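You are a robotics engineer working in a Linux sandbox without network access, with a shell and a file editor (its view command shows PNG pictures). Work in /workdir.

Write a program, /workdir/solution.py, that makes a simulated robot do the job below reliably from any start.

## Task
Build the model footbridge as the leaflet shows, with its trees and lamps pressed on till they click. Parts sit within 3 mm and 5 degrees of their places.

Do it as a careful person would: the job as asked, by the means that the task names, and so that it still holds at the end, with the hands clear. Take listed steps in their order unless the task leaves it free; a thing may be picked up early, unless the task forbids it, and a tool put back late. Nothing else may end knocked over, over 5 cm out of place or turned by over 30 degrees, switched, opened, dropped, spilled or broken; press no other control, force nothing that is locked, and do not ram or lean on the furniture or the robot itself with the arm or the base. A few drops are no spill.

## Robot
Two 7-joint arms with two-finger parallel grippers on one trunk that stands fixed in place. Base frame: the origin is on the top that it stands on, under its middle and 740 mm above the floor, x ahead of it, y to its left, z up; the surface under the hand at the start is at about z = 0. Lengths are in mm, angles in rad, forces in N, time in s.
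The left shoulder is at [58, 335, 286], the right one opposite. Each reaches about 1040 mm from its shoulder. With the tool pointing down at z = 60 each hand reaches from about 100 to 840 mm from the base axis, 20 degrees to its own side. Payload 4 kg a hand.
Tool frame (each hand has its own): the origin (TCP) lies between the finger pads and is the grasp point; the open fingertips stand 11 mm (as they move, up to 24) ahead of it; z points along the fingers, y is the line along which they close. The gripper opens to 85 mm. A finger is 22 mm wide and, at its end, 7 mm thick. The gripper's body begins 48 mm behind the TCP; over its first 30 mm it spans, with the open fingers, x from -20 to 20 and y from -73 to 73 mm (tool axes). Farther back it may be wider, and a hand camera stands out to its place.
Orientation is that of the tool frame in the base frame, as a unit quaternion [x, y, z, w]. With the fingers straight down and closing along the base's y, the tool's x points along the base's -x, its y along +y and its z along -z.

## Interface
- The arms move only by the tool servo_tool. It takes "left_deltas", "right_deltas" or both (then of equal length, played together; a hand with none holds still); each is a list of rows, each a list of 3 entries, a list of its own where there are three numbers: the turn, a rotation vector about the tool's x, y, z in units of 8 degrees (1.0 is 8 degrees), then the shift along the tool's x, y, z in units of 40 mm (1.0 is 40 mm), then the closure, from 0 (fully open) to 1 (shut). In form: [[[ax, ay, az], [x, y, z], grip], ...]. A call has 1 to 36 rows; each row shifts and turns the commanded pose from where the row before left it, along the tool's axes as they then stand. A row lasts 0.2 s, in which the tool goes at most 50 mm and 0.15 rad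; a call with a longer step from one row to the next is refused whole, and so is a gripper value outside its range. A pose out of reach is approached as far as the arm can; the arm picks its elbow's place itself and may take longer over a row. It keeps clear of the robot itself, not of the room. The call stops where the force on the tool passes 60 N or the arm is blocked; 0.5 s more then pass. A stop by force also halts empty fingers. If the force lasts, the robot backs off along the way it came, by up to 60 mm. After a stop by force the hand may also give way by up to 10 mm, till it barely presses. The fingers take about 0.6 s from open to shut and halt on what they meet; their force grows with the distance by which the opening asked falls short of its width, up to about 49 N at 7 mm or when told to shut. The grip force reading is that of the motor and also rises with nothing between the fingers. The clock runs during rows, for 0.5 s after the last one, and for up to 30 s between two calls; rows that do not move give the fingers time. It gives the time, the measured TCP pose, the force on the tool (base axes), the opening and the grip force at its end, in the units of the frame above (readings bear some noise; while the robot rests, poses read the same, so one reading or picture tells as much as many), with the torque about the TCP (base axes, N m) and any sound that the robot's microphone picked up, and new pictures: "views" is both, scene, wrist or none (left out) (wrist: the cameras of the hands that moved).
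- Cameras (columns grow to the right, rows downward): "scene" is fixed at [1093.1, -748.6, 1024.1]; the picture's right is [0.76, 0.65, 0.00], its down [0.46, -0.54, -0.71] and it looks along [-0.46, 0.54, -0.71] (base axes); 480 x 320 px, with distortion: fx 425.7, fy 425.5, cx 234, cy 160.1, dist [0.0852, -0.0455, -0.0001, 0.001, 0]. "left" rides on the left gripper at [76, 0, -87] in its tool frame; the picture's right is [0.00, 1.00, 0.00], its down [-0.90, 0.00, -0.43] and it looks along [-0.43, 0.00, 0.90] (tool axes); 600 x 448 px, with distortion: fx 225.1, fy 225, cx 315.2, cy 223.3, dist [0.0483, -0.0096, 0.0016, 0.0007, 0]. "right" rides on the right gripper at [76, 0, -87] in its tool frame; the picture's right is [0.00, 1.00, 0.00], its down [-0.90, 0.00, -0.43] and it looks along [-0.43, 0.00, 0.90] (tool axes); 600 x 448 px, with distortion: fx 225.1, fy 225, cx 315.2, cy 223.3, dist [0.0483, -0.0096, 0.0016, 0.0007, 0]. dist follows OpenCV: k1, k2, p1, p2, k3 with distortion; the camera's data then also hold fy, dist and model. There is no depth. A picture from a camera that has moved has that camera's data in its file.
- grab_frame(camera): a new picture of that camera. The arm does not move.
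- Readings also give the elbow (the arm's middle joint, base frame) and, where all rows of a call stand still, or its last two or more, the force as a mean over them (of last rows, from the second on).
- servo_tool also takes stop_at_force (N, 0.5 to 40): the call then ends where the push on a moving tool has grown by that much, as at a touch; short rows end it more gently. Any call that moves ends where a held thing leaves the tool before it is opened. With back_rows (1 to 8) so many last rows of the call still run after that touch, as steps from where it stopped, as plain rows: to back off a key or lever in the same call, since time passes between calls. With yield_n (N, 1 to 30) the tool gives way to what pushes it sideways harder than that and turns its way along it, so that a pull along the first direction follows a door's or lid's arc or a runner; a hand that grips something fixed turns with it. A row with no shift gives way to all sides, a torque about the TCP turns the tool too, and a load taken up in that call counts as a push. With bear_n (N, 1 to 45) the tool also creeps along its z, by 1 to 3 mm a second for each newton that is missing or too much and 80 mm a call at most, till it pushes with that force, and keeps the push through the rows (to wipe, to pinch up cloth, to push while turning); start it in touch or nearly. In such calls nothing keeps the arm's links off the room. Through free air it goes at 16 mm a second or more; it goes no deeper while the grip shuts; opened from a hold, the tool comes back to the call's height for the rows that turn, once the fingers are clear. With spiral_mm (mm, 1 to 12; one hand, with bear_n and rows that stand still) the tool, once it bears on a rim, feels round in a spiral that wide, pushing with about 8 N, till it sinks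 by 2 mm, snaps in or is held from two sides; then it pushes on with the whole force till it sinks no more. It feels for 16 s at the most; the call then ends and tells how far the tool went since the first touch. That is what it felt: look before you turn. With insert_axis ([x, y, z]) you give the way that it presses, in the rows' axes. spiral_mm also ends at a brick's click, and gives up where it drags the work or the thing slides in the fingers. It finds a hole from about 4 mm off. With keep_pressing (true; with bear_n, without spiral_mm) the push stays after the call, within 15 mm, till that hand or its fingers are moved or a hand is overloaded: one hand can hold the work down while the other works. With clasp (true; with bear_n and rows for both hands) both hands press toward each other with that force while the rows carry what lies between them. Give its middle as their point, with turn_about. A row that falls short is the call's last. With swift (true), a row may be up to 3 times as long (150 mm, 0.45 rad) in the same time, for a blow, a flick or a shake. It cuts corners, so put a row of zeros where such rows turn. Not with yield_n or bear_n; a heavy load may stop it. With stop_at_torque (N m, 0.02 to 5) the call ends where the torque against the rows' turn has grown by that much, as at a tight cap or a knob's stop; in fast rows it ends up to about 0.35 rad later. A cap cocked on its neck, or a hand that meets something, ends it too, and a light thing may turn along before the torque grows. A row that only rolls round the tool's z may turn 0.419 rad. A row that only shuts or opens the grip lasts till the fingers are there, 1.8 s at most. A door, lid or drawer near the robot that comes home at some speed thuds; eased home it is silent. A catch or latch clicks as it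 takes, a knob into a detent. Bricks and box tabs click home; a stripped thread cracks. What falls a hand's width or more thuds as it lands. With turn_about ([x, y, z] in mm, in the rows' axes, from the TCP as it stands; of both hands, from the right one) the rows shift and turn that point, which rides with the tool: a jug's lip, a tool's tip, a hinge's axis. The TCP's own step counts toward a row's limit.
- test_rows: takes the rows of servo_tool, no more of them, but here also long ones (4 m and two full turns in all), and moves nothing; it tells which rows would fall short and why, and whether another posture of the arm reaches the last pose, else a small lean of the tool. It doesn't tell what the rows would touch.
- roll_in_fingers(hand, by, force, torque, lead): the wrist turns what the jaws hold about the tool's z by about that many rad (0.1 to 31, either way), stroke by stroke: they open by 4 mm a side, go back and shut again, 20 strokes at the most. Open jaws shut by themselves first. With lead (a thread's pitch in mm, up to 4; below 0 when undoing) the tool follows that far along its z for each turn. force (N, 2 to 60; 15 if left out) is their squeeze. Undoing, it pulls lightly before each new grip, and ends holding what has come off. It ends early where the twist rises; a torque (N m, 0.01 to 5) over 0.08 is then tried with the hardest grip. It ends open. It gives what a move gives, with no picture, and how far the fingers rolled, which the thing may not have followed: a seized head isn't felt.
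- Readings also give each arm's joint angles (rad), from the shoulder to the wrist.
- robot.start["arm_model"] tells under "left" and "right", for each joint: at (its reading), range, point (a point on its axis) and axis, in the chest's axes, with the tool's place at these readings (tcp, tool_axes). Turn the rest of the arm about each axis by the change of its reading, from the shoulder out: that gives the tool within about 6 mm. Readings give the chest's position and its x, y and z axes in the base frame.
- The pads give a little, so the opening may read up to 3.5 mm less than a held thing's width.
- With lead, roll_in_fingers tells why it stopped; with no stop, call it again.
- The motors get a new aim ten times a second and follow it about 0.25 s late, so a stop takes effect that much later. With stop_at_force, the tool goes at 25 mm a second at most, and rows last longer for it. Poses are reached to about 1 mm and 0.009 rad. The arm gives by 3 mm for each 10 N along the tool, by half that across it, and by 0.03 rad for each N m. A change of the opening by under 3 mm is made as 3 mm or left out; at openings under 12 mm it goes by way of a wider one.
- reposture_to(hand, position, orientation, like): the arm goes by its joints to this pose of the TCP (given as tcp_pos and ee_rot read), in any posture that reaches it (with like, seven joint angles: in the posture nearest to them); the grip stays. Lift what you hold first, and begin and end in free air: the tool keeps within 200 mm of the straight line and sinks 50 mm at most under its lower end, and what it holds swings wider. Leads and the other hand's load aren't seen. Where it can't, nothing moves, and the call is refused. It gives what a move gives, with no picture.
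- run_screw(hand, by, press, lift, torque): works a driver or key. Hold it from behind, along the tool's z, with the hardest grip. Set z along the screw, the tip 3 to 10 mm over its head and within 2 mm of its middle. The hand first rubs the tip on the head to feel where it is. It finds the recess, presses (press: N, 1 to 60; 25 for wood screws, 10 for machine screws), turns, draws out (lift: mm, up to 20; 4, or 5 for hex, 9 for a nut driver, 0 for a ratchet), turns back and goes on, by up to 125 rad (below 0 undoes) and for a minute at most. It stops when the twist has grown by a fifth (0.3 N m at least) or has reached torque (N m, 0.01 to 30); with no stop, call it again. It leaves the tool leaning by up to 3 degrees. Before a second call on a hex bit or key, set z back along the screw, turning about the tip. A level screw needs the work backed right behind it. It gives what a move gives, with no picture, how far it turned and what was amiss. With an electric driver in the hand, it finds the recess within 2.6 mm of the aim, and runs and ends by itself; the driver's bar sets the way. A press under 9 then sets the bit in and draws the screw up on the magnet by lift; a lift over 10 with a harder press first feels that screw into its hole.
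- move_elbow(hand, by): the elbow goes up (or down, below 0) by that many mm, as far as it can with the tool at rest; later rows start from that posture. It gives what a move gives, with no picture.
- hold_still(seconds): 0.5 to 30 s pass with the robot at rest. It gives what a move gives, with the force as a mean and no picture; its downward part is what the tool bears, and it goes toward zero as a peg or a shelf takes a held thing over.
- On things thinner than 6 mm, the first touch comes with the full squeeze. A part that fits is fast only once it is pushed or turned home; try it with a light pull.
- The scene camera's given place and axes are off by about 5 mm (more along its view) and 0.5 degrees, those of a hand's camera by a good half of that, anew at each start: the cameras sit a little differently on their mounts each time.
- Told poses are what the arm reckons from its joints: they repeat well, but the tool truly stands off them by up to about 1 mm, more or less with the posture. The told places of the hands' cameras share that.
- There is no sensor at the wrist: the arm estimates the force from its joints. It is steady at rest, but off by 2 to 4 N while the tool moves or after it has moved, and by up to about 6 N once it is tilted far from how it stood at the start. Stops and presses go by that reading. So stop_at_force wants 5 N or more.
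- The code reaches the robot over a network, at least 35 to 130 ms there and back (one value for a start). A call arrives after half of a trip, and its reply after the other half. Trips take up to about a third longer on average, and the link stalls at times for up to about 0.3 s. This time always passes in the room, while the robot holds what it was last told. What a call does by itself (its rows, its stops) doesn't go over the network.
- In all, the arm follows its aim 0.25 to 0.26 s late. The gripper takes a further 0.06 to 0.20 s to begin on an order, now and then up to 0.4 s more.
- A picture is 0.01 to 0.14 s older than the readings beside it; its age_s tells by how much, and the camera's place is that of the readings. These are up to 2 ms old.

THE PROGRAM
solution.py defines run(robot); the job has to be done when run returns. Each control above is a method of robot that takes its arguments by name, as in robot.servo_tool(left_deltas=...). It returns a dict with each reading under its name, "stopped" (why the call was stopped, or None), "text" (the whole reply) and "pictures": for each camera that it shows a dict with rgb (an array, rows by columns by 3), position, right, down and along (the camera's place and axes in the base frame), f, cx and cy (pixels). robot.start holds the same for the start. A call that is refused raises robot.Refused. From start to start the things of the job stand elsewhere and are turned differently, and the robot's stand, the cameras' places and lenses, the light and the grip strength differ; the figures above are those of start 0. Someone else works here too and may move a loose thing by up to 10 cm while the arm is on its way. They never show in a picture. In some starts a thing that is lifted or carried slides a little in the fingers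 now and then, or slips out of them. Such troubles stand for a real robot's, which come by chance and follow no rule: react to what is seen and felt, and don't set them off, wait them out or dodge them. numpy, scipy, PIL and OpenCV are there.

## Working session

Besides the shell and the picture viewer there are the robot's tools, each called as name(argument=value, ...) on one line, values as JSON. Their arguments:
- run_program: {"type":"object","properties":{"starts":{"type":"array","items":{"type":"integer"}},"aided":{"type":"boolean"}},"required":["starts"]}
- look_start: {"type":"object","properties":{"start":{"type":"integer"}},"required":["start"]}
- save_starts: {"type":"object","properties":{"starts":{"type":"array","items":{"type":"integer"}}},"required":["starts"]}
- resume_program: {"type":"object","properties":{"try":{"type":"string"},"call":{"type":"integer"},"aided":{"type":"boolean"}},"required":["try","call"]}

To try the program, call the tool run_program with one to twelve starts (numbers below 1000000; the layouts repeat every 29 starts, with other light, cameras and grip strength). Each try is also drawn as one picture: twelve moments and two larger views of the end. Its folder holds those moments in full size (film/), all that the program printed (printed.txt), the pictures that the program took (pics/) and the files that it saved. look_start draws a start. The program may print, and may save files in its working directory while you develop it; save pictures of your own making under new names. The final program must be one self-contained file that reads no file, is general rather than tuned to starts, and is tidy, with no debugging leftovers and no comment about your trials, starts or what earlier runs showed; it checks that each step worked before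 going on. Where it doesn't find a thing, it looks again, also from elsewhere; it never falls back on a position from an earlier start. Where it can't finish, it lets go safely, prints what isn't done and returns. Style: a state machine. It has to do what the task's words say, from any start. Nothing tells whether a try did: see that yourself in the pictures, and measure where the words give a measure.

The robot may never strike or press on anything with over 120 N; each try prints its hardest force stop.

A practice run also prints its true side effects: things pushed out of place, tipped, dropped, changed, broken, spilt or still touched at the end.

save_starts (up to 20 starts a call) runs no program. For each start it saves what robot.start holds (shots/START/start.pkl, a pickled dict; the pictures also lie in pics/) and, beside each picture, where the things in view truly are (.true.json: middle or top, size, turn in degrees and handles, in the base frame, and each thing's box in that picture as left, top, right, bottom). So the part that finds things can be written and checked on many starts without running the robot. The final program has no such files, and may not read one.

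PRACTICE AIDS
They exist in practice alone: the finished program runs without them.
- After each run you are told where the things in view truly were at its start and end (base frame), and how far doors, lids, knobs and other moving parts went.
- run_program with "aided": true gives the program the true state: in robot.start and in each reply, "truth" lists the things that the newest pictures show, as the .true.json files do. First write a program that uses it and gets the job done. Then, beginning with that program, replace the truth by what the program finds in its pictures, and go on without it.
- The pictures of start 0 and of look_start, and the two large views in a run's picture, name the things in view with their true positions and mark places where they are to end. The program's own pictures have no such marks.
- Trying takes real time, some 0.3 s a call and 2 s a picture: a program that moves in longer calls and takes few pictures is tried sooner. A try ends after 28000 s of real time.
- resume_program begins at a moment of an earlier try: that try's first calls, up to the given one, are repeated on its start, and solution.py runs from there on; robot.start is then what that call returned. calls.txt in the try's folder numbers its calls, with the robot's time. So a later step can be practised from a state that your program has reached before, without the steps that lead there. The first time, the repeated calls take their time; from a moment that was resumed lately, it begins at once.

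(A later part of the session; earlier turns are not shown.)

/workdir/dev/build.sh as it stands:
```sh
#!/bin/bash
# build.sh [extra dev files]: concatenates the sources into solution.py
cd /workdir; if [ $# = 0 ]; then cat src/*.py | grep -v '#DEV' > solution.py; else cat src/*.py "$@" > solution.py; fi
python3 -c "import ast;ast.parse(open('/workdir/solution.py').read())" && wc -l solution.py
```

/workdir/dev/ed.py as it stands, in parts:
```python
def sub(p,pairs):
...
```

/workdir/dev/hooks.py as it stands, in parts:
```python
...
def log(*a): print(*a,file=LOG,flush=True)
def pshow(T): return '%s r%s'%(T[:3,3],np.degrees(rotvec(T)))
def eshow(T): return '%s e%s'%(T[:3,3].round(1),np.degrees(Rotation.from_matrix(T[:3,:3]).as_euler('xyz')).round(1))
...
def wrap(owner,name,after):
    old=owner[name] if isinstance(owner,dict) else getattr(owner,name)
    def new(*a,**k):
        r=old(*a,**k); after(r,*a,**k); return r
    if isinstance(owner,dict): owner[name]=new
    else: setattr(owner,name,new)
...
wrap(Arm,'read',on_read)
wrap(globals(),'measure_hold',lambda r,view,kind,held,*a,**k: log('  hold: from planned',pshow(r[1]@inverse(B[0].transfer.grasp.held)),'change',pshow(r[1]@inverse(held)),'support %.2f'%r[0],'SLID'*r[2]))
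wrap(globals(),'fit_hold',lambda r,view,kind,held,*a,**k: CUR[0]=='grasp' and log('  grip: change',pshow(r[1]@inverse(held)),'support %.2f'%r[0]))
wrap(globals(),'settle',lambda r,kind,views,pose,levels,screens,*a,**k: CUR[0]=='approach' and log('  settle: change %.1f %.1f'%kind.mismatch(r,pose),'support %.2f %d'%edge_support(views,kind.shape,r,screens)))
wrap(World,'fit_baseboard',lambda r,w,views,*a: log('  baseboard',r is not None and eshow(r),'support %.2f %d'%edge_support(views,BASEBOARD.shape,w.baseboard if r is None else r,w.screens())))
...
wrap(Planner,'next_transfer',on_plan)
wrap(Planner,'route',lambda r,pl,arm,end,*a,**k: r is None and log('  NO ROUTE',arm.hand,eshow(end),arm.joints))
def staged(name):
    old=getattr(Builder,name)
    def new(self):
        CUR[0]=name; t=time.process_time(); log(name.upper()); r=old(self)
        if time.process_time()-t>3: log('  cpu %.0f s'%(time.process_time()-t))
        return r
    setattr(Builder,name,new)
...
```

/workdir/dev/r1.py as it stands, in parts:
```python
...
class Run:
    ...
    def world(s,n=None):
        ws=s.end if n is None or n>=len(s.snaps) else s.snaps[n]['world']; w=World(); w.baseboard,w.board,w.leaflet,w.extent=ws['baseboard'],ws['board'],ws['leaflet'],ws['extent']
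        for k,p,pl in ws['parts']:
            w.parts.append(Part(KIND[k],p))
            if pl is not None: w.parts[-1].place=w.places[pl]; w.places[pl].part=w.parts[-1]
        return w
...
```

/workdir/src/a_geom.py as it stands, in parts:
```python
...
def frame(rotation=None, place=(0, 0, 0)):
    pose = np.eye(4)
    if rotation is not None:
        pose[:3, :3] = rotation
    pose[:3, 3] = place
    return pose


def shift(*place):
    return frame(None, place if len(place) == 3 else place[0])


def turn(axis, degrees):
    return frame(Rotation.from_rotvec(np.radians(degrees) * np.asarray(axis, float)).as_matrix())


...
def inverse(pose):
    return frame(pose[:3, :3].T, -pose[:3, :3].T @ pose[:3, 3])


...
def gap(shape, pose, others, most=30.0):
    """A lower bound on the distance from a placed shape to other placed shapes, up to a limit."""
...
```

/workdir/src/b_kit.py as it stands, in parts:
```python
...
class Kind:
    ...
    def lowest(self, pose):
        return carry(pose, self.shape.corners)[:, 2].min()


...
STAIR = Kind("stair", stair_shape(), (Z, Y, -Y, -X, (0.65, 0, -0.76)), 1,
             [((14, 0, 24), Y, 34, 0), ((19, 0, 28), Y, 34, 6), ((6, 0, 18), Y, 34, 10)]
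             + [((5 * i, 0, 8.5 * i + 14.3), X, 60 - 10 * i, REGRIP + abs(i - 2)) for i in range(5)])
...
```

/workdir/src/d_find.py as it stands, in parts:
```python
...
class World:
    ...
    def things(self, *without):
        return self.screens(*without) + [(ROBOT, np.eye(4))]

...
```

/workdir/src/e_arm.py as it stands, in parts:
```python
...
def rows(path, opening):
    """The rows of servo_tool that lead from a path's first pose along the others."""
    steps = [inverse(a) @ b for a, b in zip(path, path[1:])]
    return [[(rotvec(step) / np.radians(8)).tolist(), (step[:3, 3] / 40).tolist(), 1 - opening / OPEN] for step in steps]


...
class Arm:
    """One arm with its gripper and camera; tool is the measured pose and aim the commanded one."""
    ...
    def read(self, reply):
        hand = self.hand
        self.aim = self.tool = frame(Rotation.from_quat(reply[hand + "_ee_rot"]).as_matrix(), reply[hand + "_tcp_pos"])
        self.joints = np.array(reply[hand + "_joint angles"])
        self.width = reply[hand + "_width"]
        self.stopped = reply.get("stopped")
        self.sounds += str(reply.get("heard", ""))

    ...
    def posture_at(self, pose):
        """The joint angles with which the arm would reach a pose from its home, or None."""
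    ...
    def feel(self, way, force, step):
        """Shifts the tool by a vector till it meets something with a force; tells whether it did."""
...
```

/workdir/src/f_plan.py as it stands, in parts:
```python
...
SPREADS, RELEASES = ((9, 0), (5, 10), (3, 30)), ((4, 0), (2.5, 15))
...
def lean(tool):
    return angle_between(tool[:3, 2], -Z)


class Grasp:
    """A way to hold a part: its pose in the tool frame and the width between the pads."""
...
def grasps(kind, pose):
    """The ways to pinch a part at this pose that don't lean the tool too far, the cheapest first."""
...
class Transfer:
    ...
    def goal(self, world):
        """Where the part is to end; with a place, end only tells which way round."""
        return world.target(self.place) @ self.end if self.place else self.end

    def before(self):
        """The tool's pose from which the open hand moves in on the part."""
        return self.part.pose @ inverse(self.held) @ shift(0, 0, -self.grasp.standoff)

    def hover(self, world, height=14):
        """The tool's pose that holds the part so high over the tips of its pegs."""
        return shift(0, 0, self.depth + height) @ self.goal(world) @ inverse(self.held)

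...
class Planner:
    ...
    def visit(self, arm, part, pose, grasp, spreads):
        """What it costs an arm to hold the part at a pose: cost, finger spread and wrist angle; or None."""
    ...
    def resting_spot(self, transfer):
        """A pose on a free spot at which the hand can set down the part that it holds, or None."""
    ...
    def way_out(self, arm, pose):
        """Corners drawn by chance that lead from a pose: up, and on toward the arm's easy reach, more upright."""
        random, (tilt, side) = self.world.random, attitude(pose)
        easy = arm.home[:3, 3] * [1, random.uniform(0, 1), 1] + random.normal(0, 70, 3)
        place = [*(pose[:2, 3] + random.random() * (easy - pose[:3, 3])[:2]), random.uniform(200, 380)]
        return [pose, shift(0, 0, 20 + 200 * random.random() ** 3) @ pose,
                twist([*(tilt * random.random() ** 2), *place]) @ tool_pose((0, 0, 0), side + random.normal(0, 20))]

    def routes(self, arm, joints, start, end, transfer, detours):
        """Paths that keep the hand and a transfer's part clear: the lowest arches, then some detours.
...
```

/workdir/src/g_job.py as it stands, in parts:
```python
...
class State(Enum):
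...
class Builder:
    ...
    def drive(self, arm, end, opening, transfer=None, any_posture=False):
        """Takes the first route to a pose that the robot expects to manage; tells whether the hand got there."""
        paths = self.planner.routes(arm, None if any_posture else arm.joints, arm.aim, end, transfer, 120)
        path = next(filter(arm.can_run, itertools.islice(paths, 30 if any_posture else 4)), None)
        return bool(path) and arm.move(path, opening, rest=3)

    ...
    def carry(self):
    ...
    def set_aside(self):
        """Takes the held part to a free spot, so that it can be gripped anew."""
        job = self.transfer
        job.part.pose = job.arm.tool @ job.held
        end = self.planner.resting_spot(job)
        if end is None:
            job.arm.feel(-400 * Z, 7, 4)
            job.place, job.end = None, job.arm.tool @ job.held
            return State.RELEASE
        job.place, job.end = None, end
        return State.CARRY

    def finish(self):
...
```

```bash
cd /workdir && cat src/e_arm.py src/f_plan.py
```

```text
# ---------------------------------------------------------------- the arms

OPEN = 85.3


def tool_pose(place, camera_heading):
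    """The tool pointing straight down, with its camera on the given side."""
    return shift(place) @ turn(Z, camera_heading) @ frame(np.diag([1.0, -1.0, -1.0]))


def attitude(pose):
    """How the tool leans from straight down, as a rotation vector, and the heading of its camera."""
    lean = aligning(-Z, pose[:3, 2])
    return rotvec(lean), heading(lean[:3, :3].T @ pose[:3, 0])


def sweep(start, end, long_way=False, step=45.0):
    """Poses that lead from one to another, a row apart; the turn about the vertical may go the long way round."""
    (lean, side), (last_lean, last_side) = attitude(start), attitude(end)
    spin = (last_side - side + 180) % 360 - 180
    spin -= 360 * np.sign(spin) * long_way
    angle = 1.15 * np.linalg.norm(last_lean - lean) + np.radians(abs(spin))
    count = int(np.ceil(max(apart(start, end)[0] / step, angle / 0.145, 1e-6)))
    return [twist([*(lean + t * (last_lean - lean)), *(start[:3, 3] + t * (end[:3, 3] - start[:3, 3]))])
            @ tool_pose((0, 0, 0), side + t * spin) for t in np.arange(1, count + 1) / count]


def at_height(pose, height):
    return shift(0, 0, max(height - pose[2, 3], 0)) @ pose


def rows(path, opening):
    """The rows of servo_tool that lead from a path's first pose along the others."""
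    steps = [inverse(a) @ b for a, b in zip(path, path[1:])]
    return [[(rotvec(step) / np.radians(8)).tolist(), (step[:3, 3] / 40).tolist(), 1 - opening / OPEN] for step in steps]


class Chain:
    """The joints of one arm, to foresee how it follows a path; the fence lists balls that its links keep off."""

    def __init__(self, model, chest):
        self.zero, self.limits = np.array(model["at"]), np.array(model["range"])
        self.points = carry(chest, model["point"])
        self.axes = np.array(model["axis"]) @ chest[:3, :3].T
        self.tool = chest @ frame(np.array(model["tool_axes"]).T, model["tcp"])
        self.shoulder = self.points[1]
        self.fence = np.zeros((0, 4))

    def forward(self, joints):
        """The tool's pose, and a point on each joint's axis with that axis."""
        turns = np.tile(np.eye(4), (7, 1, 1))
        turns[:, :3, :3] = Rotation.from_rotvec(self.axes * (joints - self.zero)[:, None]).as_matrix()
        turns[:, :3, 3] = self.points - np.einsum("nij,nj->ni", turns[:, :3, :3], self.points)
        links = np.array(list(itertools.accumulate(turns, np.matmul)))
        points = np.einsum("nij,nj->ni", links[:, :3, :3], self.points) + links[:, :3, 3]
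        return links[-1] @ self.tool, points, np.einsum("nij,nj->ni", links[:, :3, :3], self.axes)

    def solve(self, joints, pose):
        """The posture nearest to the given one that reaches a pose close by, or None."""
        for _ in range(7):
            tool, points, axes = self.forward(joints)
            miss = np.concatenate([(pose - tool)[:3, 3] / 300, rotvec(pose[:3, :3] @ tool[:3, :3].T)])
            if np.abs(miss).max() < 0.004:
                return joints
            rates = np.hstack([np.cross(axes, tool[:3, 3] - points) / 300, axes])
            joints = joints + rates @ np.linalg.solve(rates.T @ rates + 1e-3 * np.eye(6), miss)
        return None

    def links(self, joints):
        """Points along the upper arm and the forearm."""
        shoulder, elbow, wrist = self.forward(joints)[1][1::2]
        return np.vstack([np.linspace(shoulder, elbow, 20), np.linspace(elbow, wrist, 20)])

    def room(self, joints):
        """How far the joints are from their stops, and the middle of the links from the fence."""
        margins = np.ptp(self.limits, axis=1) / 2 - np.abs(joints - self.limits.mean(1))
        clearances = np.linalg.norm(self.links(joints)[:, None] - self.fence[:, :3], axis=2) - self.fence[:, 3]
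        return np.array([min(margins.min(), joints[3] - 0.24), clearances.min(initial=np.inf)])

    def follows(self, joints, path):
        """Whether the arm gets along a path by the least joint motion, with no joint running out."""
        least = np.minimum((0.04, 52), self.room(joints) - (0.02, 2))
        for pose in path:
            joints = self.solve(joints, pose)
            if joints is None or np.any(self.room(joints) < least):
                return False
        return True


class Arm:
    """One arm with its gripper and camera; tool is the measured pose and aim the commanded one."""

    def __init__(self, robot, hand):
        self.robot, self.hand, self.side = robot, hand, 1 if hand == "left" else -1
        start = robot.start
        self.chain = Chain(start["arm_model"][hand], frame(np.array(start["chest axes"]).T, start["chest position"]))
        self.home = shift(self.chain.shoulder * [1, 1, 0]) @ tool_pose((345, 180 * self.side, 330), 0)
        self.home_joints = np.array([-0.48, 0.2, 0, 1.6, 0, 1.34, 0.48])
        self.opening, self.sounds = OPEN, ""
        self.read(start)
        self.mount = Mount(start["pictures"][hand], self.tool)

    def read(self, reply):
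        hand = self.hand
        self.aim = self.tool = frame(Rotation.from_quat(reply[hand + "_ee_rot"]).as_matrix(), reply[hand + "_tcp_pos"])
        self.joints = np.array(reply[hand + "_joint angles"])
        self.width = reply[hand + "_width"]
        self.stopped = reply.get("stopped")
        self.sounds += str(reply.get("heard", ""))

    @property
    def body(self):
        return gripper_shape(round(self.width), True), self.tool

    def posture_at(self, pose):
        """The joint angles with which the arm would reach a pose from its home, or None."""
        joints = self.home_joints
        for between in sweep(self.home, pose)[::-3][::-1]:
            joints = self.chain.solve(joints, between)
            if joints is None:
                return None
        joints = (joints + np.pi) % (2 * np.pi) - np.pi
        return joints if np.all(self.chain.room(joints) > (0.14, 64)) else None

    def take_home_posture(self):
        """Goes home by the joints, which also sets the elbow back over the hand."""
        try:
            self.read(self.robot.reposture_to(hand=self.hand, position=self.home[:3, 3].tolist(),
                                              orientation=Rotation.from_matrix(self.home[:3, :3]).as_quat().tolist(),
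                                              like=self.home_joints.tolist()))
        except self.robot.Refused:
            return False
        return not self.stopped

    def can_run(self, path):
        """Whether the robot itself expects to reach every pose of a path."""
        poses = path[::-(len(path) // 36 + 1)][::-1]
        try:
            reply = self.robot.test_rows(**{self.hand + "_deltas": rows([self.aim, *poses], self.opening)})
        except self.robot.Refused:
            return False
        return "fall short" not in reply["text"]

    def move(self, path, opening=None, rest=0, **options):
        """Runs along a path and rests there for some rows; tells whether it got through without a stop."""
        if opening is not None:
            self.opening = float(np.clip(opening, 0, OPEN))
        path = [self.aim, *path]
        path += path[-1:] * rest
        for first in range(0, len(path) - 1, 36):
            stretch = path[first:first + 37]
            self.read(self.robot.servo_tool(**{self.hand + "_deltas": rows(stretch, self.opening)}, **options))
            distance, angle = apart(self.tool, stretch[-1])
            if self.stopped or distance > 10 or angle > 3:
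                return False
            if distance < 1.5 and angle < 1:
                self.aim = blend(stretch[-1], self.tool, 0.3)
        return True

    def steer(self, pose, opening=None, step=25):
        return self.move(sweep(self.aim, pose, step=step), opening, rest=2)

    def grip(self, opening):
        self.move([], opening, rest=3)

    def feel(self, way, force, step):
        """Shifts the tool by a vector till it meets something with a force; tells whether it did."""
        start = self.aim
        if self.move(sweep(start, shift(way) @ start, step=step), stop_at_force=force):
            return False
        on_line = shift(unit(way) * ((self.tool - start)[:3, 3] @ unit(way))) @ start
        if apart(on_line, self.tool)[0] < 1.5:
            self.aim = blend(on_line, self.tool, 0.3)
        return True

    def bear(self, force, **options):
        """Presses straight down for a while."""
        self.move([], rest=10, bear_n=force, insert_axis=(-self.aim[2, :3]).tolist(), **options)

    @property
    def heard_click(self):
        return "click" in self.sounds or "snap" in self.sounds

    def view(self, picture=None):
        picture = picture or self.robot.grab_frame(camera=self.hand)["pictures"][self.hand]
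        return View(picture, self.mount, self.tool, self.width)


# ---------------------------------------------------------------- planning

BITES = ((11, 0), (6, 8), (3, 25))
SPREADS, RELEASES = ((9, 0), (5, 10), (3, 30)), ((4, 0), (2.5, 15))
MOST_LEAN, SEATING_LEAN = 62, 16


def lean(tool):
    return angle_between(tool[:3, 2], -Z)


class Grasp:
    """A way to hold a part: its pose in the tool frame and the width between the pads."""

    def __init__(self, kind, held, width, cost, seats):
        self.held, self.width, self.cost, self.seats = held, width, cost, seats
        self.standoff = fingertip(width) - carry(held, kind.shape.corners)[:, 2].min() + 18


def grasps(kind, pose):
    """The ways to pinch a part at this pose that don't lean the tool too far, the cheapest first."""
    found = []
    twins, signs = (kind.twins, (1,)) if kind.is_round else (kind.twins[:1], (1, -1))
    for (point, axis, width, cost), degrees in itertools.product(kind.pinches, range(-180, 180, 15)):
        along = -turn(axis, degrees)[:3, 2]
        for twin, sign, (bite, shallow) in itertools.product(twins, signs, BITES):
            tool = twin @ frame(np.stack([np.cross(sign * axis, along), sign * axis, along], 1),
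                                point + (bite - fingertip(width)) * along)
            leaning = lean(pose @ tool)
            if leaning < MOST_LEAN:
                found.append(Grasp(kind, inverse(tool), width, cost + shallow + leaning ** 2 / 100,
                                   cost < REGRIP and abs(degrees) < SEATING_LEAN))
    return sorted(found, key=lambda grasp: grasp.cost)


def squared(kind, pose, across):
    """The same pose told the plainest way: a beam right side up, a round part with its y level (standing: across)."""
    if kind is BEAM and pose[2, 2] < -0.5:
        return pose @ shift(2 * kind.shape.middle) @ turn(Y, 180)
    if not kind.is_round:
        return pose
    axis = pose[:3, 2]
    level = unit(np.cross(axis, Z) if abs(axis[2]) < 0.95 else across - (across @ axis) * axis)
    return frame(np.stack([np.cross(level, axis), level, axis], 1), pose[:3, 3])


class Transfer:
    """A planned move of one part: into a place of the model, or without one to a spot on the bench."""

    def __init__(self, part, arm, grasp, spreads, cost, place, end):
        self.part, self.arm, self.grasp, self.cost, self.place, self.end = part, arm, grasp, cost, place, end
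        self.opening, self.release = (min(grasp.width + 2 * spread, OPEN) for spread in spreads)
        self.held, self.marks, self.tries = grasp.held, None, 0

    @property
    def depth(self):
        return self.place.depth if self.place else 0

    def goal(self, world):
        """Where the part is to end; with a place, end only tells which way round."""
        return world.target(self.place) @ self.end if self.place else self.end

    def before(self):
        """The tool's pose from which the open hand moves in on the part."""
        return self.part.pose @ inverse(self.held) @ shift(0, 0, -self.grasp.standoff)

    def hover(self, world, height=14):
        """The tool's pose that holds the part so high over the tips of its pegs."""
        return shift(0, 0, self.depth + height) @ self.goal(world) @ inverse(self.held)

    def offset(self, world):
        """How far the held part is beside its goal, and how high over it."""
        middle = self.part.kind.shape.middle
        x, y, z = carry(self.arm.tool @ self.held, middle) - carry(self.goal(world), middle)
        return np.hypot(x, y), z


class Planner:
    """Chooses grasps, spots and routes that keep the hands and their loads clear of everything else."""

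    def __init__(self, world, arms):
        self.world, self.arms = world, arms
        self.failures = []

    def fence_in(self):
        """Keeps each arm's links off the leaflet's upper edge, the robot's post and the other arm at its home."""
        for arm, other in itertools.permutations(self.arms):
            lines = ((carry(self.world.leaflet, np.linspace(*LEAFLET_RIDGE, 24)), 0), (np.outer(range(0, 900, 30), Z), 20),
                     (other.chain.links(other.home_joints), 55))
            arm.chain.fence = np.array([[*point, radius] for points, radius in lines for point in points])

    def shun(self, arm, tool):
        """Makes a pose that has failed dearer."""
        self.failures.append((arm, tool))

    def hand_room(self, part, pose, grasp, spreads):
        """The best spread of the fingers for a grasp of the part at a pose, with its cost; None if there's no room."""
        tool, floors, things = pose @ inverse(grasp.held), self.world.floors(), self.world.things(part)
        shut = gripper_shape(grasp.width, True)
        if gap(shut, tool, floors, 2) < 1.2 or gap(shut, tool, things, 3) < 2:
            return None
        options = []
        for spread, cost in spreads:
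            shape = gripper_shape(min(grasp.width + 2 * spread, 85), True)
            ways = [tool @ shift(0, 0, -back) for back in np.linspace(0, grasp.standoff, 4)]
            room = min(gap(shape, way, things, 8) for way in ways)
            if room > 2 and all(gap(shape, way, floors + [(part.kind.shape, pose)], 2) > 1.2 for way in ways):
                options.append((cost + 4 * (8 - room), spread))
                if room > 6:
                    break
        return min(options, default=None)

    def shaft_cost(self, part, pose, grasp):
        """The cost of what a loaded hand would brush on the upright way to or from a pose."""
        things, hand = self.world.things(part), gripper_shape(grasp.width, True)
        lifts = [shift(0, 0, rise) @ pose for rise in (14, 28, 45, 70, 100)]
        brushed = max(overlap(part.kind.shape, lift, things) for lift in lifts)
        return 10 * brushed + 10 * (3 - min(gap(hand, lift @ inverse(grasp.held), things, 3) for lift in lifts))

    def visit(self, arm, part, pose, grasp, spreads):
        """What it costs an arm to hold the part at a pose: cost, finger spread and wrist angle; or None."""
        tool = pose @ inverse(grasp.held)
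        joints = arm.posture_at(tool)
        room = joints is not None and self.hand_room(part, pose, grasp, spreads)
        if not room:
            return None
        hover = at_height(shift(0, 0, 30) @ tool, 150)
        if not all(arm.chain.follows(joints, sweep(tool, far)) for far in (hover, tool @ shift(0, 0, -grasp.standoff))):
            return None
        shunned = sum(other is arm and np.less(apart(tool, failed), (10, 12)).all() for other, failed in self.failures)
        cost = room[0] + self.shaft_cost(part, pose, grasp) + 20 * max(0.8 - joints[3], 0) + 25 * shunned
        return cost, room[1], joints[6]

    def cheapest(self, offers, leads_on=None):
        """The best transfer among offers of (least cost, part, arm, grasp, place, end), or None.

        leads_on is asked with the part at the end, and tells whether the job can go on from there.
        """
        queue = sorted((offer[0], number, []) for number, offer in enumerate(offers))
        pickups, dead_ends, blocked = {}, set(), []
        while queue and len(dead_ends) < 20:
            cost, number, visits = heapq.heappop(queue)
            part, arm, grasp, place, end = offers[number][1:]
            if id(end) in dead_ends or blocked.count(arm) > 3:
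                continue
            if len(visits) < 2:
                if (arm, grasp) not in pickups:
                    pickups[arm, grasp] = self.visit(arm, part, part.pose, grasp, SPREADS)
                visit = pickups[arm, grasp]
                if visits:
                    visit = self.visit(arm, part, self.world.target(place) @ end if place else end, grasp, RELEASES)
                if visit:
                    wrist_turn = sum(abs(visit[2] - other[2]) for other in visits)
                    heapq.heappush(queue, (cost + visit[0] + wrist_turn - 1, number, visits + [visit]))
                continue
            transfer = Transfer(part, arm, grasp, [visit[1] for visit in visits], cost, place, end)
            actual, part.pose = part.pose, end
            goes_on = leads_on is None or leads_on()
            part.pose = actual
            if not goes_on:
                dead_ends.add(id(end))
            elif self.connects(transfer):
                return transfer
            else:
                blocked.append(arm)
        return None

    def connects(self, transfer):
        """Whether there are routes from the arm's home to the part, and with the part to its goal."""
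        arm, tool = transfer.arm, transfer.part.pose @ inverse(transfer.held)
        fetch = self.routes(arm, arm.home_joints, arm.home, transfer.before(), None, 25)
        bring = self.routes(arm, arm.posture_at(tool), tool, transfer.hover(self.world), transfer, 25)
        return any(fetch) and any(bring)

    def arms_for(self, *points):
        """The arms that may reach all the points, each with a cost that grows with the stretch."""
        stretches = [(arm, max(np.linalg.norm((point - arm.chain.shoulder)[:2]) for point in points)) for arm in self.arms]
        return [(arm, stretch / 50) for arm, stretch in stretches if stretch < 860]

    def seating(self, part, places):
        """The best transfer of a part straight into one of the places."""
        ways = [(grasp.cost + 2 * lean(inverse(grasp.held)), grasp) for grasp in grasps(part.kind, part.pose) if grasp.seats]
        return self.cheapest([(cost + stretch, part, arm, grasp, place, twin) for place in places
                              for arm, stretch in self.arms_for(part.middle, self.world.target(place)[:3, 3])
                              for cost, grasp in ways for twin in part.kind.twins])

    def spots(self, part, toward):
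        """Roomy points on the project board or the baseboard, near the way from a part toward a point."""
        world, reach = self.world, min(part.kind.shape.radius, 32)
        grids = [(world.board, 400, 160, 0), (world.baseboard, 70, 70, 150)]
        spots = [(np.linalg.norm(point - part.middle) / 2 + np.linalg.norm(point - toward) + cost, point)
                 for pose, long, wide, cost in grids
                 for point in carry(pose, list(itertools.product(np.arange(reach + 15 - long, long - reach - 10, 15),
                                                                 np.arange(reach + 15 - wide, wide - reach - 10, 15), [0])))]
        room, obstacles, chosen = Shape().lathe([(reach + 18, 3), (reach + 18, 90)]).finish(), world.obstacles(part), []
        for cost, point in sorted(spots, key=lambda spot: spot[0]):
            if all(np.linalg.norm(point - other) > 55 for _, other in chosen) and gap(room, shift(point), obstacles, 2) > 1:
                chosen.append((cost / 10, point))
                if len(chosen) == 6:
                    break
        return chosen

    def staging(self, part, toward, rests, leads_on=None):
        """The best transfer of a part to a free spot, where it comes to lie in one of the given ways."""
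        kind, offers = part.kind, []
        spots, ways = self.spots(part, toward), grasps(kind, part.pose)
        for rest in rests:
            rest = shift(-carry(rest, kind.shape.middle) * [1, 1, 0] - kind.lowest(rest) * Z) @ rest
            leans = [(grasp, lean(rest @ inverse(grasp.held))) for grasp in ways]
            for (far, point), degrees in itertools.product(spots, range(0, 360, 30)):
                end = shift(point) @ turn(Z, degrees + heading(self.world.baseboard[:3, 0])) @ rest
                offers += [(far + stretch + grasp.cost + leaning ** 2 / 100, part, arm, grasp, None, end)
                           for arm, stretch in self.arms_for(part.middle, point)
                           for grasp, leaning in leans if leaning < MOST_LEAN]
        return self.cheapest(offers, leads_on)

    def first_move(self, part, places, stagings):
        """The first transfer of a way that brings a part into one of the places by so many stagings."""
        if stagings == 0:
            return self.seating(part, places)
        rests = part.kind.rests[:1] if stagings == 1 else part.kind.rests
        return self.staging(part, self.world.target(places[0])[:3, 3], rests,
                            lambda: self.first_move(part, places, stagings - 1))

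    def can_take(self, part):
        return any(self.visit(arm, part, part.pose, grasp, SPREADS)
                   for grasp in grasps(part.kind, part.pose) for arm, _ in self.arms_for(part.middle))

    def rescue(self, part):
        """A transfer of a part that the growing bridge would hem in, or None."""
        later = Planner(self.world.foreseen(part.kind), self.arms)
        if later.can_take(part):
            return None
        return self.staging(part, part.middle, part.kind.rests, lambda: later.can_take(part))

    def next_transfer(self, places):
        """A part goes straight in if it can; else it is stood up or brought nearer first."""
        world = self.world
        for part in world.loose():
            part.pose = squared(part.kind, part.pose, world.baseboard[:3, 1])
        parts = world.loose(places[0].kind)
        urgent = next(filter(None, (self.rescue(part) for part in world.loose() if part not in parts)), None)
        for stagings in range(3):
            transfers = [urgent] if urgent else list(filter(None, (self.first_move(part, places, stagings) for part in parts)))
            if transfers:
                return min(transfers, key=lambda transfer: transfer.cost)
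        return None

    def making_way(self, parts):
        """A transfer that takes a neighbour away from one of the parts, or None."""
        rooms = {other: gap(other.kind.shape, other.pose, [(part.kind.shape, part.pose) for part in parts], 60)
                 for other in self.world.loose() if other not in parts}
        asides = (self.staging(other, other.middle, other.kind.rests) for other in sorted(rooms, key=rooms.get)
                  if rooms[other] < 60)
        return next(filter(None, asides), None)

    def resting_spot(self, transfer):
        """A pose on a free spot at which the hand can set down the part that it holds, or None."""
        part, grasp = transfer.part, Grasp(transfer.part.kind, transfer.held, transfer.grasp.width, 0, False)
        upright = frame(transfer.goal(self.world)[:3, :3])
        upright = shift(-carry(upright, part.kind.shape.middle) * [1, 1, 0] - part.kind.lowest(upright) * Z) @ upright
        ends = (shift(point) @ turn(Z, degrees) @ upright for degrees in (0, 45, -45, 90, -90, 180)
                for _, point in self.spots(part, part.middle))
        return next((end for end in ends if gap(part.kind.shape, end, self.world.things(part), 5) > 4
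                     and self.visit(transfer.arm, part, end, grasp, RELEASES)), None)

    def way_out(self, arm, pose):
        """Corners drawn by chance that lead from a pose: up, and on toward the arm's easy reach, more upright."""
        random, (tilt, side) = self.world.random, attitude(pose)
        easy = arm.home[:3, 3] * [1, random.uniform(0, 1), 1] + random.normal(0, 70, 3)
        place = [*(pose[:2, 3] + random.random() * (easy - pose[:3, 3])[:2]), random.uniform(200, 380)]
        return [pose, shift(0, 0, 20 + 200 * random.random() ** 3) @ pose,
                twist([*(tilt * random.random() ** 2), *place]) @ tool_pose((0, 0, 0), side + random.normal(0, 20))]

    def routes(self, arm, joints, start, end, transfer, detours):
        """Paths that keep the hand and a transfer's part clear: the lowest arches, then some detours.

        With joints, only those that the arm can follow from that posture are given.
        """
        others = [(other.body[0], other.home) for other in self.arms if other is not arm]
        obstacles = self.world.obstacles(*([transfer.part] if transfer else [])) + others
        bodies = [(gripper_shape(85, True), np.eye(4))]
        if transfer:
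            bodies = [(gripper_shape(transfer.grasp.width, True), np.eye(4)), (transfer.part.kind.shape, transfer.held)]
        hang = max(pose[2, 3] - carry(pose @ offset, shape.corners)[:, 2].min()
                   for pose in (start, end) for shape, offset in bodies)

        def through(corners, long_way):
            legs = [sweep(a, b, long_way and i == len(corners) // 2 - 1) for i, (a, b) in enumerate(zip(corners, corners[1:]))]
            aloft = (pose for leg in [corners[1:2]] + legs[1:-1] for pose in leg)
            if all(gap(shape, pose @ offset, obstacles, 16) > 15 for pose in aloft for shape, offset in bodies):
                return sum(legs, [])
            return None

        arches = (next(filter(None, (through([start, at_height(start, height), at_height(end, height), end], long_way)
                                     for height in np.arange(hang + (75 if transfer else 125), 420, 15))), None)
                  for long_way in (False, True))
        others = (through(self.way_out(arm, start) + self.way_out(arm, end)[::-1], i % 3 == 2) for i in range(detours))
        return (path for path in itertools.chain(arches, others) if path and (joints is None or arm.chain.follows(joints, path)))

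    def viewpoint(self, arm, point, side, distance):
        """A pose from which the hand's camera, turned to a side, sees a point; None if the arm has none."""
        across = np.cross(unit((point - arm.chain.shoulder) * [1, 1, 0]), Z)
        for farther, leaning in itertools.product((0, 45, 90), (0, 15, 30, -20, -35)):
            pose = shift(point) @ turn(across, leaning) @ tool_pose((distance + farther) * Z, side)
            if gap(arm.body[0], pose, self.world.obstacles(), 25) > 20 and arm.posture_at(pose) is not None:
                return pose
        return None
```

```bash
cd /workdir && cat dev/ed.py dev/p1.py dev/p3.py dev/lg.sh dev/r1.py dev/r2.py dev/r5.py; ls runs
```

```text
def sub(p,pairs):
    p='/workdir/'+p; s=open(p).read()
    for a,b in pairs:
        if isinstance(a,tuple):
            i=s.index(a[0]); j=s.index(a[1],i) if a[1] else len(s); s=s[:i]+b+s[j:]
        else:
            assert s.count(a)==1,(p,a,s.count(a)); s=s.replace(a,b)
    open(p,'w').write(s)
exec(open('/workdir/dev/s4.py').read())
class FakeRobot:
    def __init__(s,n): s.start=pickle.load(open('/workdir/shots/%d/start.pkl'%n,'rb'))
def go(pl,a,end,j=None):
    path=next(pl.routes(a,a.joints,a.tool,end,j,120),None)
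    if path is None: return False
    for p in path: a.joints=a.chain.solve(a.joints,p)
    a.tool=a.aim=end; return True
def jump(a,end):
    for p in sweep(a.tool,end): 
        q=a.chain.solve(a.joints,p); a.joints=a.joints if q is None else q
    a.tool=a.aim=end
def home(pl,a):
    ok=apart(a.tool,a.home)[0]<20 or go(pl,a,a.home); a.tool=a.aim=a.home; a.joints=a.chain.solve(a.home_joints,a.home); return '' if ok else '<NOHOME>'
def simulate(s,w):
    arms=[Arm(FakeRobot(s),h) for h in('right','left')]
    for a in arms: a.tool=a.home; a.joints=a.chain.solve(a.home_joints,a.home)
    pl=Planner(w,arms); pl.fence_in(); line='%d:'%s; T0=time.process_time()
    for n in range(28):
        places=w.open_places()
        if not places: break
        t0=time.process_time(); j=pl.next_transfer(places); dt=time.process_time()-t0
        if not j: line+='  NO PLAN %s %s'%(places[0].kind.name,[(p.middle.round(),round(angle_between(p.pose[:3,2],Z))) for p in w.loose(places[0].kind)]); break
        tool=j.part.pose@inverse(j.held); end=j.goal(w)@inverse(j.held); a=j.arm; note=''.join(home(pl,o) for o in arms if o is not a)
        if not go(pl,a,j.before()):
            note+='<viahome>'+home(pl,a)
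            if not go(pl,a,j.before()): note+='<NOFETCH>'; a.joints=a.posture_at(tool); a.tool=tool
        jump(a,tool); jump(a,shift(0,0,21)@tool)
        if not go(pl,a,j.hover(w),j): note+='<NOCARRY>'; a.joints=a.posture_at(end); a.tool=end
        jump(a,end); jump(a,end@shift(0,0,-j.grasp.standoff))
        line+=' %s%s%s%.0f'%(j.part.kind.name[:3],'' if j.place else '*',j.arm.hand[0].upper(),j.cost)+('(%d/%d)'%(lean(tool),lean(end)) if max(lean(tool),lean(end))>3 else '')+('[%.0fs]'%dt if dt>8 else '')+note
        j.part.pose=j.goal(w)
        if j.place: w.build_in(j.part,j.place)
    print(line+''.join(home(pl,a) for a in arms),'cpu %.0f'%(time.process_time()-T0),flush=True)
if A2:
  for d in A2:
    s=int(d.split('start')[1]); w=World(); w.baseboard,w.board,w.leaflet,w.extent,parts=pickle.load(open(d+'/world.pkl','rb'))
    w.parts=[Part(KIND[n],p) for n,p in parts]; simulate(s,w)
exec(open('/workdir/dev/s4.py').read())
import collections
class FakeRobot:
    def __init__(s,n): s.start=pickle.load(open('/workdir/shots/%d/start.pkl'%n,'rb'))
def setup(s):
    d=glob.glob('/workdir/runs/00[56]_start%d'%s)[0]; w=World(); w.baseboard,w.board,w.leaflet,w.extent,parts=pickle.load(open(d+'/world.pkl','rb'))
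    w.parts=[Part(KIND[n],p) for n,p in parts]; arms=[Arm(FakeRobot(s),h) for h in('right','left')]
    for a in arms: a.aim=a.tool=a.home; a.joints=a.chain.solve(a.home_joints,a.home)
    return w,arms,Planner(w,arms)
def why(pl,arm,part,pose,g,spreads):
    w=pl.world; tool=pose@inverse(g.held); j=arm.posture_at(tool)
    if j is None: return 'ik'
    shut=gripper_shape(g.width,True)
    if gap(shut,tool,w.floors(),2)<1.2: return 'floor'
    for q in w.parts:
        if q is not part and gap(shut,tool,[(q.kind.shape,q.pose)],3)<2: return q.kind.name
    if gap(shut,tool,w.things(part),3)<2: return 'leaflet/robot'
    if not pl.hand_room(part,pose,g,spreads): return 'spread'
    if not pl.visit(arm,part,pose,g,spreads): return 'follow'
    return 'ok'
if __name__=='x' and A2 and ',' in A2[0]:
  for a in A2:
    s,x,y=map(int,a.split(',')); w,arms,pl=setup(s); part=min(w.parts,key=lambda q:np.linalg.norm(q.middle-[x,y,10]))
    for step in w.steps:
        if step[0].kind is part.kind: break
        for p,q in zip(step,w.loose(step[0].kind)): q.pose=w.target(p); w.build_in(q,p)
    part.pose=squared(part.kind,part.pose,Y); print(a,part.kind.name,'axis',part.pose[:3,2].round(2))
    for arm,_ in pl.arms_for(part.middle):
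        C=collections.defaultdict(collections.Counter)
        for g in grasps(part.kind,part.pose):
            C[(g.width,round(heading((inverse(g.held)[:3,2]@np.array([-Z,X+Y,Z]).T))))][why(pl,arm,part,part.pose,g,SPREADS)]+=1
        print('  ',arm.hand,' '.join('%s:%s'%(k,'OK' if c['ok'] else '/'.join(c)) for k,c in sorted(C.items())))
#!/bin/bash
# lg.sh run pattern before after [nth]: log lines round the nth match
f=$(ls -d /workdir/runs/$1*/ | head -1)log.txt; [ -d /workdir/runs/$1 ] && f=/workdir/runs/$1/log.txt; n=$(grep -n "$2" $f | sed -n "${5:-1}p" | cut -d: -f1); a=$((n-$3)); [ $a -lt 1 ] && a=1
sed -n "${a},$((n+$4))p" $f | grep -v "^  view\|^  cpu" | sed 's/\[ */[/g; s/ *\]/]/g; s/  */ /g; s/\. / /g; s/\.\]/]/g; s/stopped in row \([0-9]*\) ([a-z]* hand)/row\1/; s/support/s/' | cut -c1-200
import sys; A2=sys.argv[1:]; sys.argv=sys.argv[:1]
exec(open('/workdir/dev/meas.py').read())
KIND={k.name:k for k in (PIER,DECK,STAIR,TRUSS,BEAM,TREE,LAMP)}
class Run:
    def __init__(s,d):
        s.d=d if '/' in d else '/workdir/runs/'+d; D=pickle.load(open(s.d+'/snaps.pkl','rb')); s.snaps=D['snaps']; s.end=D['end']; s.start=D['start']
    def mounts(s,ws):
        M={}
        for h,(e,hue) in ws['mounts'].items():
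            f=[x for x in s.snaps if x['hand']==h][0]; M[h]=Mount(f['pic'],f['tool']); M[h].error=e.copy(); M[h].board_hue=hue
        return M
    def view(s,n,M=None):
        e=s.snaps[n]; M=M or s.mounts(s.end); pic=dict(e['pic']); pic['rgb']=cv2.imread(s.d+'/v%03d.png'%n)[:,:,::-1].copy()
        v=View(pic,M[e['hand']],e['tool'],e['width']); v.name='%d %s'%(n,e['state']); v.hand=e['hand']; v.state=e['state']; v.job=e['world']['job']; return v
    def world(s,n=None):
        ws=s.end if n is None or n>=len(s.snaps) else s.snaps[n]['world']; w=World(); w.baseboard,w.board,w.leaflet,w.extent=ws['baseboard'],ws['board'],ws['leaflet'],ws['extent']
        for k,p,pl in ws['parts']:
            w.parts.append(Part(KIND[k],p))
            if pl is not None: w.parts[-1].place=w.places[pl]; w.places[pl].part=w.parts[-1]
        return w
def eshow(T): return '%s e%s'%(T[:3,3].round(2),np.degrees(Rotation.from_matrix(T[:3,:3]).as_euler('xyz')).round(2))
def pshow(T): return '%s r%s'%(T[:3,3].round(2),np.degrees(rotvec(T)).round(2))
exec(open('/workdir/dev/r1.py').read())
# r2.py run size n n n ... : the held (or target) part and the parts near it, as known after each view
r=Run(A2[0]); size=int(A2[1]); ims=[]
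for a in A2[2:]:
    n=int(a.rstrip('f')); v=r.view(n); w=r.world(n+1); j=v.job; j2=(r.snaps[n+1]['world'] if n+1<len(r.snaps) else r.end)['job']
    if a.endswith('f') or not j:
        ims.append(overlay(v,[(p.kind.shape,p.pose) for p in w.parts]+[(BASEBOARD.shape,w.baseboard)],size,box=(300,224,300))); continue
    k=KIND[j['kind']]
    pose=v.tool@j2['held'] if v.state=='align' else (r.world(n).parts[j['index']].pose if v.state=='approach' or j['index']>=len(w.parts) else w.parts[j['index']].pose)
    u=visible_edges(v,k.shape,pose)[1]
    if len(u)==0: u=np.array([[0,0],[600,448]])
    c=(u.min(0)+u.max(0))/2; rad=(u.max(0)-u.min(0)).max()/2+18
    others=[(p.kind.shape,p.pose) for i,p in enumerate(w.parts) if i!=j['index']]+[(BASEBOARD.shape,w.baseboard)]
    im=overlay(v,[(k.shape,pose)],size,box=(*c,rad),gain=1.1)
    sc=size/(2*rad)
    for s,T in others:
        for p in (visible_edges(v,s,T,[(k.shape,pose)])[1]-c)*sc+size/2:
            if abs(p).max()<5000: cv2.circle(im,tuple(np.round(p*16).astype(int)),12,(255,0,255),-1,cv2.LINE_AA,4)
    ims.append(im)
tile(ims,min(len(ims),1800//size))
exec(open('/workdir/dev/r1.py').read())
# r5.py size run:n run:n ... : the raw crop round the held part, with the hold as planned (cyan) and as measured (magenta)
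size=int(A2[0]); ims=[]; R={}
for a in A2[1:]:
    name,n=a.split(':'); n=int(n); r=R.setdefault(name,None) or Run(name); R[name]=r
    v=r.view(n); j=v.job; j2=(r.snaps[n+1]['world'] if n+1<len(r.snaps) else r.end)['job']; k=KIND[j['kind']]
    pose=v.tool@j['planned']; u=visible_edges(v,k.shape,pose)[1]; c=(u.min(0)+u.max(0))/2; rad=(u.max(0)-u.min(0)).max()/2+22
    im=overlay(v,[(k.shape,pose)],size,box=(*c,rad),gain=1.3); sc=size/(2*rad)
    for p in (visible_edges(v,k.shape,v.tool@j2['held'])[1]-c)*sc+size/2: cv2.circle(im,tuple(np.round(p*16).astype(int)),14,(255,0,255),-1,cv2.LINE_AA,4)
    ims.append(im)
tile(ims,min(len(ims),1800//size))
003_start0
004_start0
005_start0
005_start11
005_start17
006_start1
006_start10
006_start18
006_start20
006_start22
006_start23
006_start24
006_start25
006_start26
006_start8
007_start0
008_start1
009_start0
009_start1
009_start8
010_start0
010_start11
010_start18
010_start2
010_start25
010_start3
```

```bash
cd /workdir && cat > /tmp/e.py <<'EOF'
exec(open('/workdir/dev/ed.py').read())
sub('src/f_plan.py',[
("        self.failures = []\n","        self.failures, self.patience = [], 1\n"),
("blocked.count(arm) > 3:","blocked.count(arm) > 3 * self.patience:"),
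("""        fetch = self.routes(arm, arm.home_joints, arm.home, transfer.before(), None, 25)
        bring = self.routes(arm, arm.posture_at(tool), tool, transfer.hover(self.world), transfer, 25)
""","""        fetch = self.routes(arm, arm.home_joints, arm.home, transfer.before(), None, 25 * self.patience)
        bring = self.routes(arm, arm.posture_at(tool), tool, transfer.hover(self.world), transfer, 25 * self.patience)
"""),
("        for stagings in range(3):\n","        for self.patience, stagings in itertools.product((1, 4), range(3)):\n"),
("""        ways = [(grasp.cost + 2 * lean(inverse(grasp.held)), grasp) for grasp in grasps(part.kind, part.pose) if grasp.seats]
""","""        ways = [(grasp.cost + 2 * lean(inverse(grasp.held)) + 6 * (part.kind is STAIR and grasp.held[0, 0] > 0), grasp)
                for grasp in grasps(part.kind, part.pose) if grasp.seats]
"""),
(("    def resting_spot(self, transfer):","    def way_out("),'''    def putting_down(self, transfer):
        """The transfer of a held part to a free spot, or None."""
        part, arm, shape = transfer.part, transfer.arm, transfer.part.kind.shape
        grasp = Grasp(part.kind, transfer.held, transfer.grasp.width, 0, False)
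        upright = frame(transfer.goal(self.world)[:3, :3])
        upright = shift(-carry(upright, shape.middle) * [1, 1, 0] - part.kind.lowest(upright) * Z) @ upright
        spots = self.spots(part, part.middle)
        for degrees, (_, point) in itertools.product((0, 45, -45, 90, -90, 180), spots):
            aside = copy.copy(transfer)
            aside.place, aside.end = None, shift(point) @ turn(Z, degrees) @ upright
            if (gap(shape, aside.end, self.world.things(part), 5) > 4 and self.visit(arm, part, aside.end, grasp, RELEASES)
                    and any(self.routes(arm, arm.joints, arm.aim, aside.hover(self.world), aside, 25))):
                return aside
        return None

'''),
])
sub('src/g_job.py',[
("arm.aim, end, transfer, 120)","arm.aim, end, transfer, 400)"),
("""        end = self.planner.resting_spot(job)
        if end is None:
            job.arm.feel(-400 * Z, 7, 4)
            job.place, job.end = None, job.arm.tool @ job.held
            return State.RELEASE
        job.place, job.end = None, end
        return State.CARRY
""","""        aside = self.planner.putting_down(job)
        if aside:
            self.transfer = aside
            return State.CARRY
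        job.arm.feel(-400 * Z, 7, 4)
        job.place, job.end = None, job.arm.tool @ job.held
        return State.RELEASE
"""),
])
sub('dev/hooks.py',[
(("wrap(globals(),'measure_hold'","wrap(globals(),'settle'"),'''wrap(Marks,'slide',lambda r,m,view,held,*a,**k: log('  slide: best %.2f held %.2f'%m.debug[:2],pshow(m.debug[2]@inverse(held)),'SLID'*(r is not None)))
import sys
def on_hold(r,view,kind,held,screens,freedom=1):
    if freedom==1: log('  hold: from planned',pshow(r[1]@inverse(B[0].transfer.grasp.held)),'change',pshow(r[1]@inverse(held)),'support %.2f'%r[0])
wrap(globals(),'fit_hold',on_hold)
'''),
(("wrap(Planner,'route'","def staged"),'''wrap(Builder,'drive',lambda r,b,arm,end,*a,**k: r or log('  NO DRIVE',arm.hand,eshow(end),arm.joints,k))
def can_run(self,path):
    poses = path[::-(len(path) // 36 + 1)][::-1]
    try: reply = self.robot.test_rows(**{self.hand + "_deltas": rows([self.aim, *poses], self.opening)})
    except self.robot.Refused as e: log('  CANT refused',str(e)[:200]); return False
    if "fall short" in reply["text"]: log('  CANT',reply["text"][:300].replace('\\n',' '))
    return "fall short" not in reply["text"]
Arm.can_run=can_run
'''),
])
EOF
python3 /tmp/e.py && dev/build.sh dev/hooks.py && (timeout 560 python3 dev/p1.py runs/005_start11 runs/005_start0 runs/006_start8)
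```

```text
2177 solution.py
11: pieR10 pie*L85(44/45) pieR10 decL16 sta*R27(2/14)[11s] staR21  NO PLAN stair [(array([ -1., 231.,  30.]), 21)] cpu 121
0: pieL21 pieL24 decR18 staL31(22/0) sta*R100[8s] sta*R164(29/59) staR22 truR7 truR9 croR34 croR34 croR37 tre*L74(30/59) treL7 tre*L118(39/59) treR10 lamL10 lamR46(14/14) cpu 36
8: pieL9 pieL14 decR18 staL23 sta*L57(9/14) staR25 truR8 truR8 croR33 croR36 croR37 tre*L80(45/45) treL7 tre*L123(18/59) treR9 lamL10 lamR15 cpu 23
```

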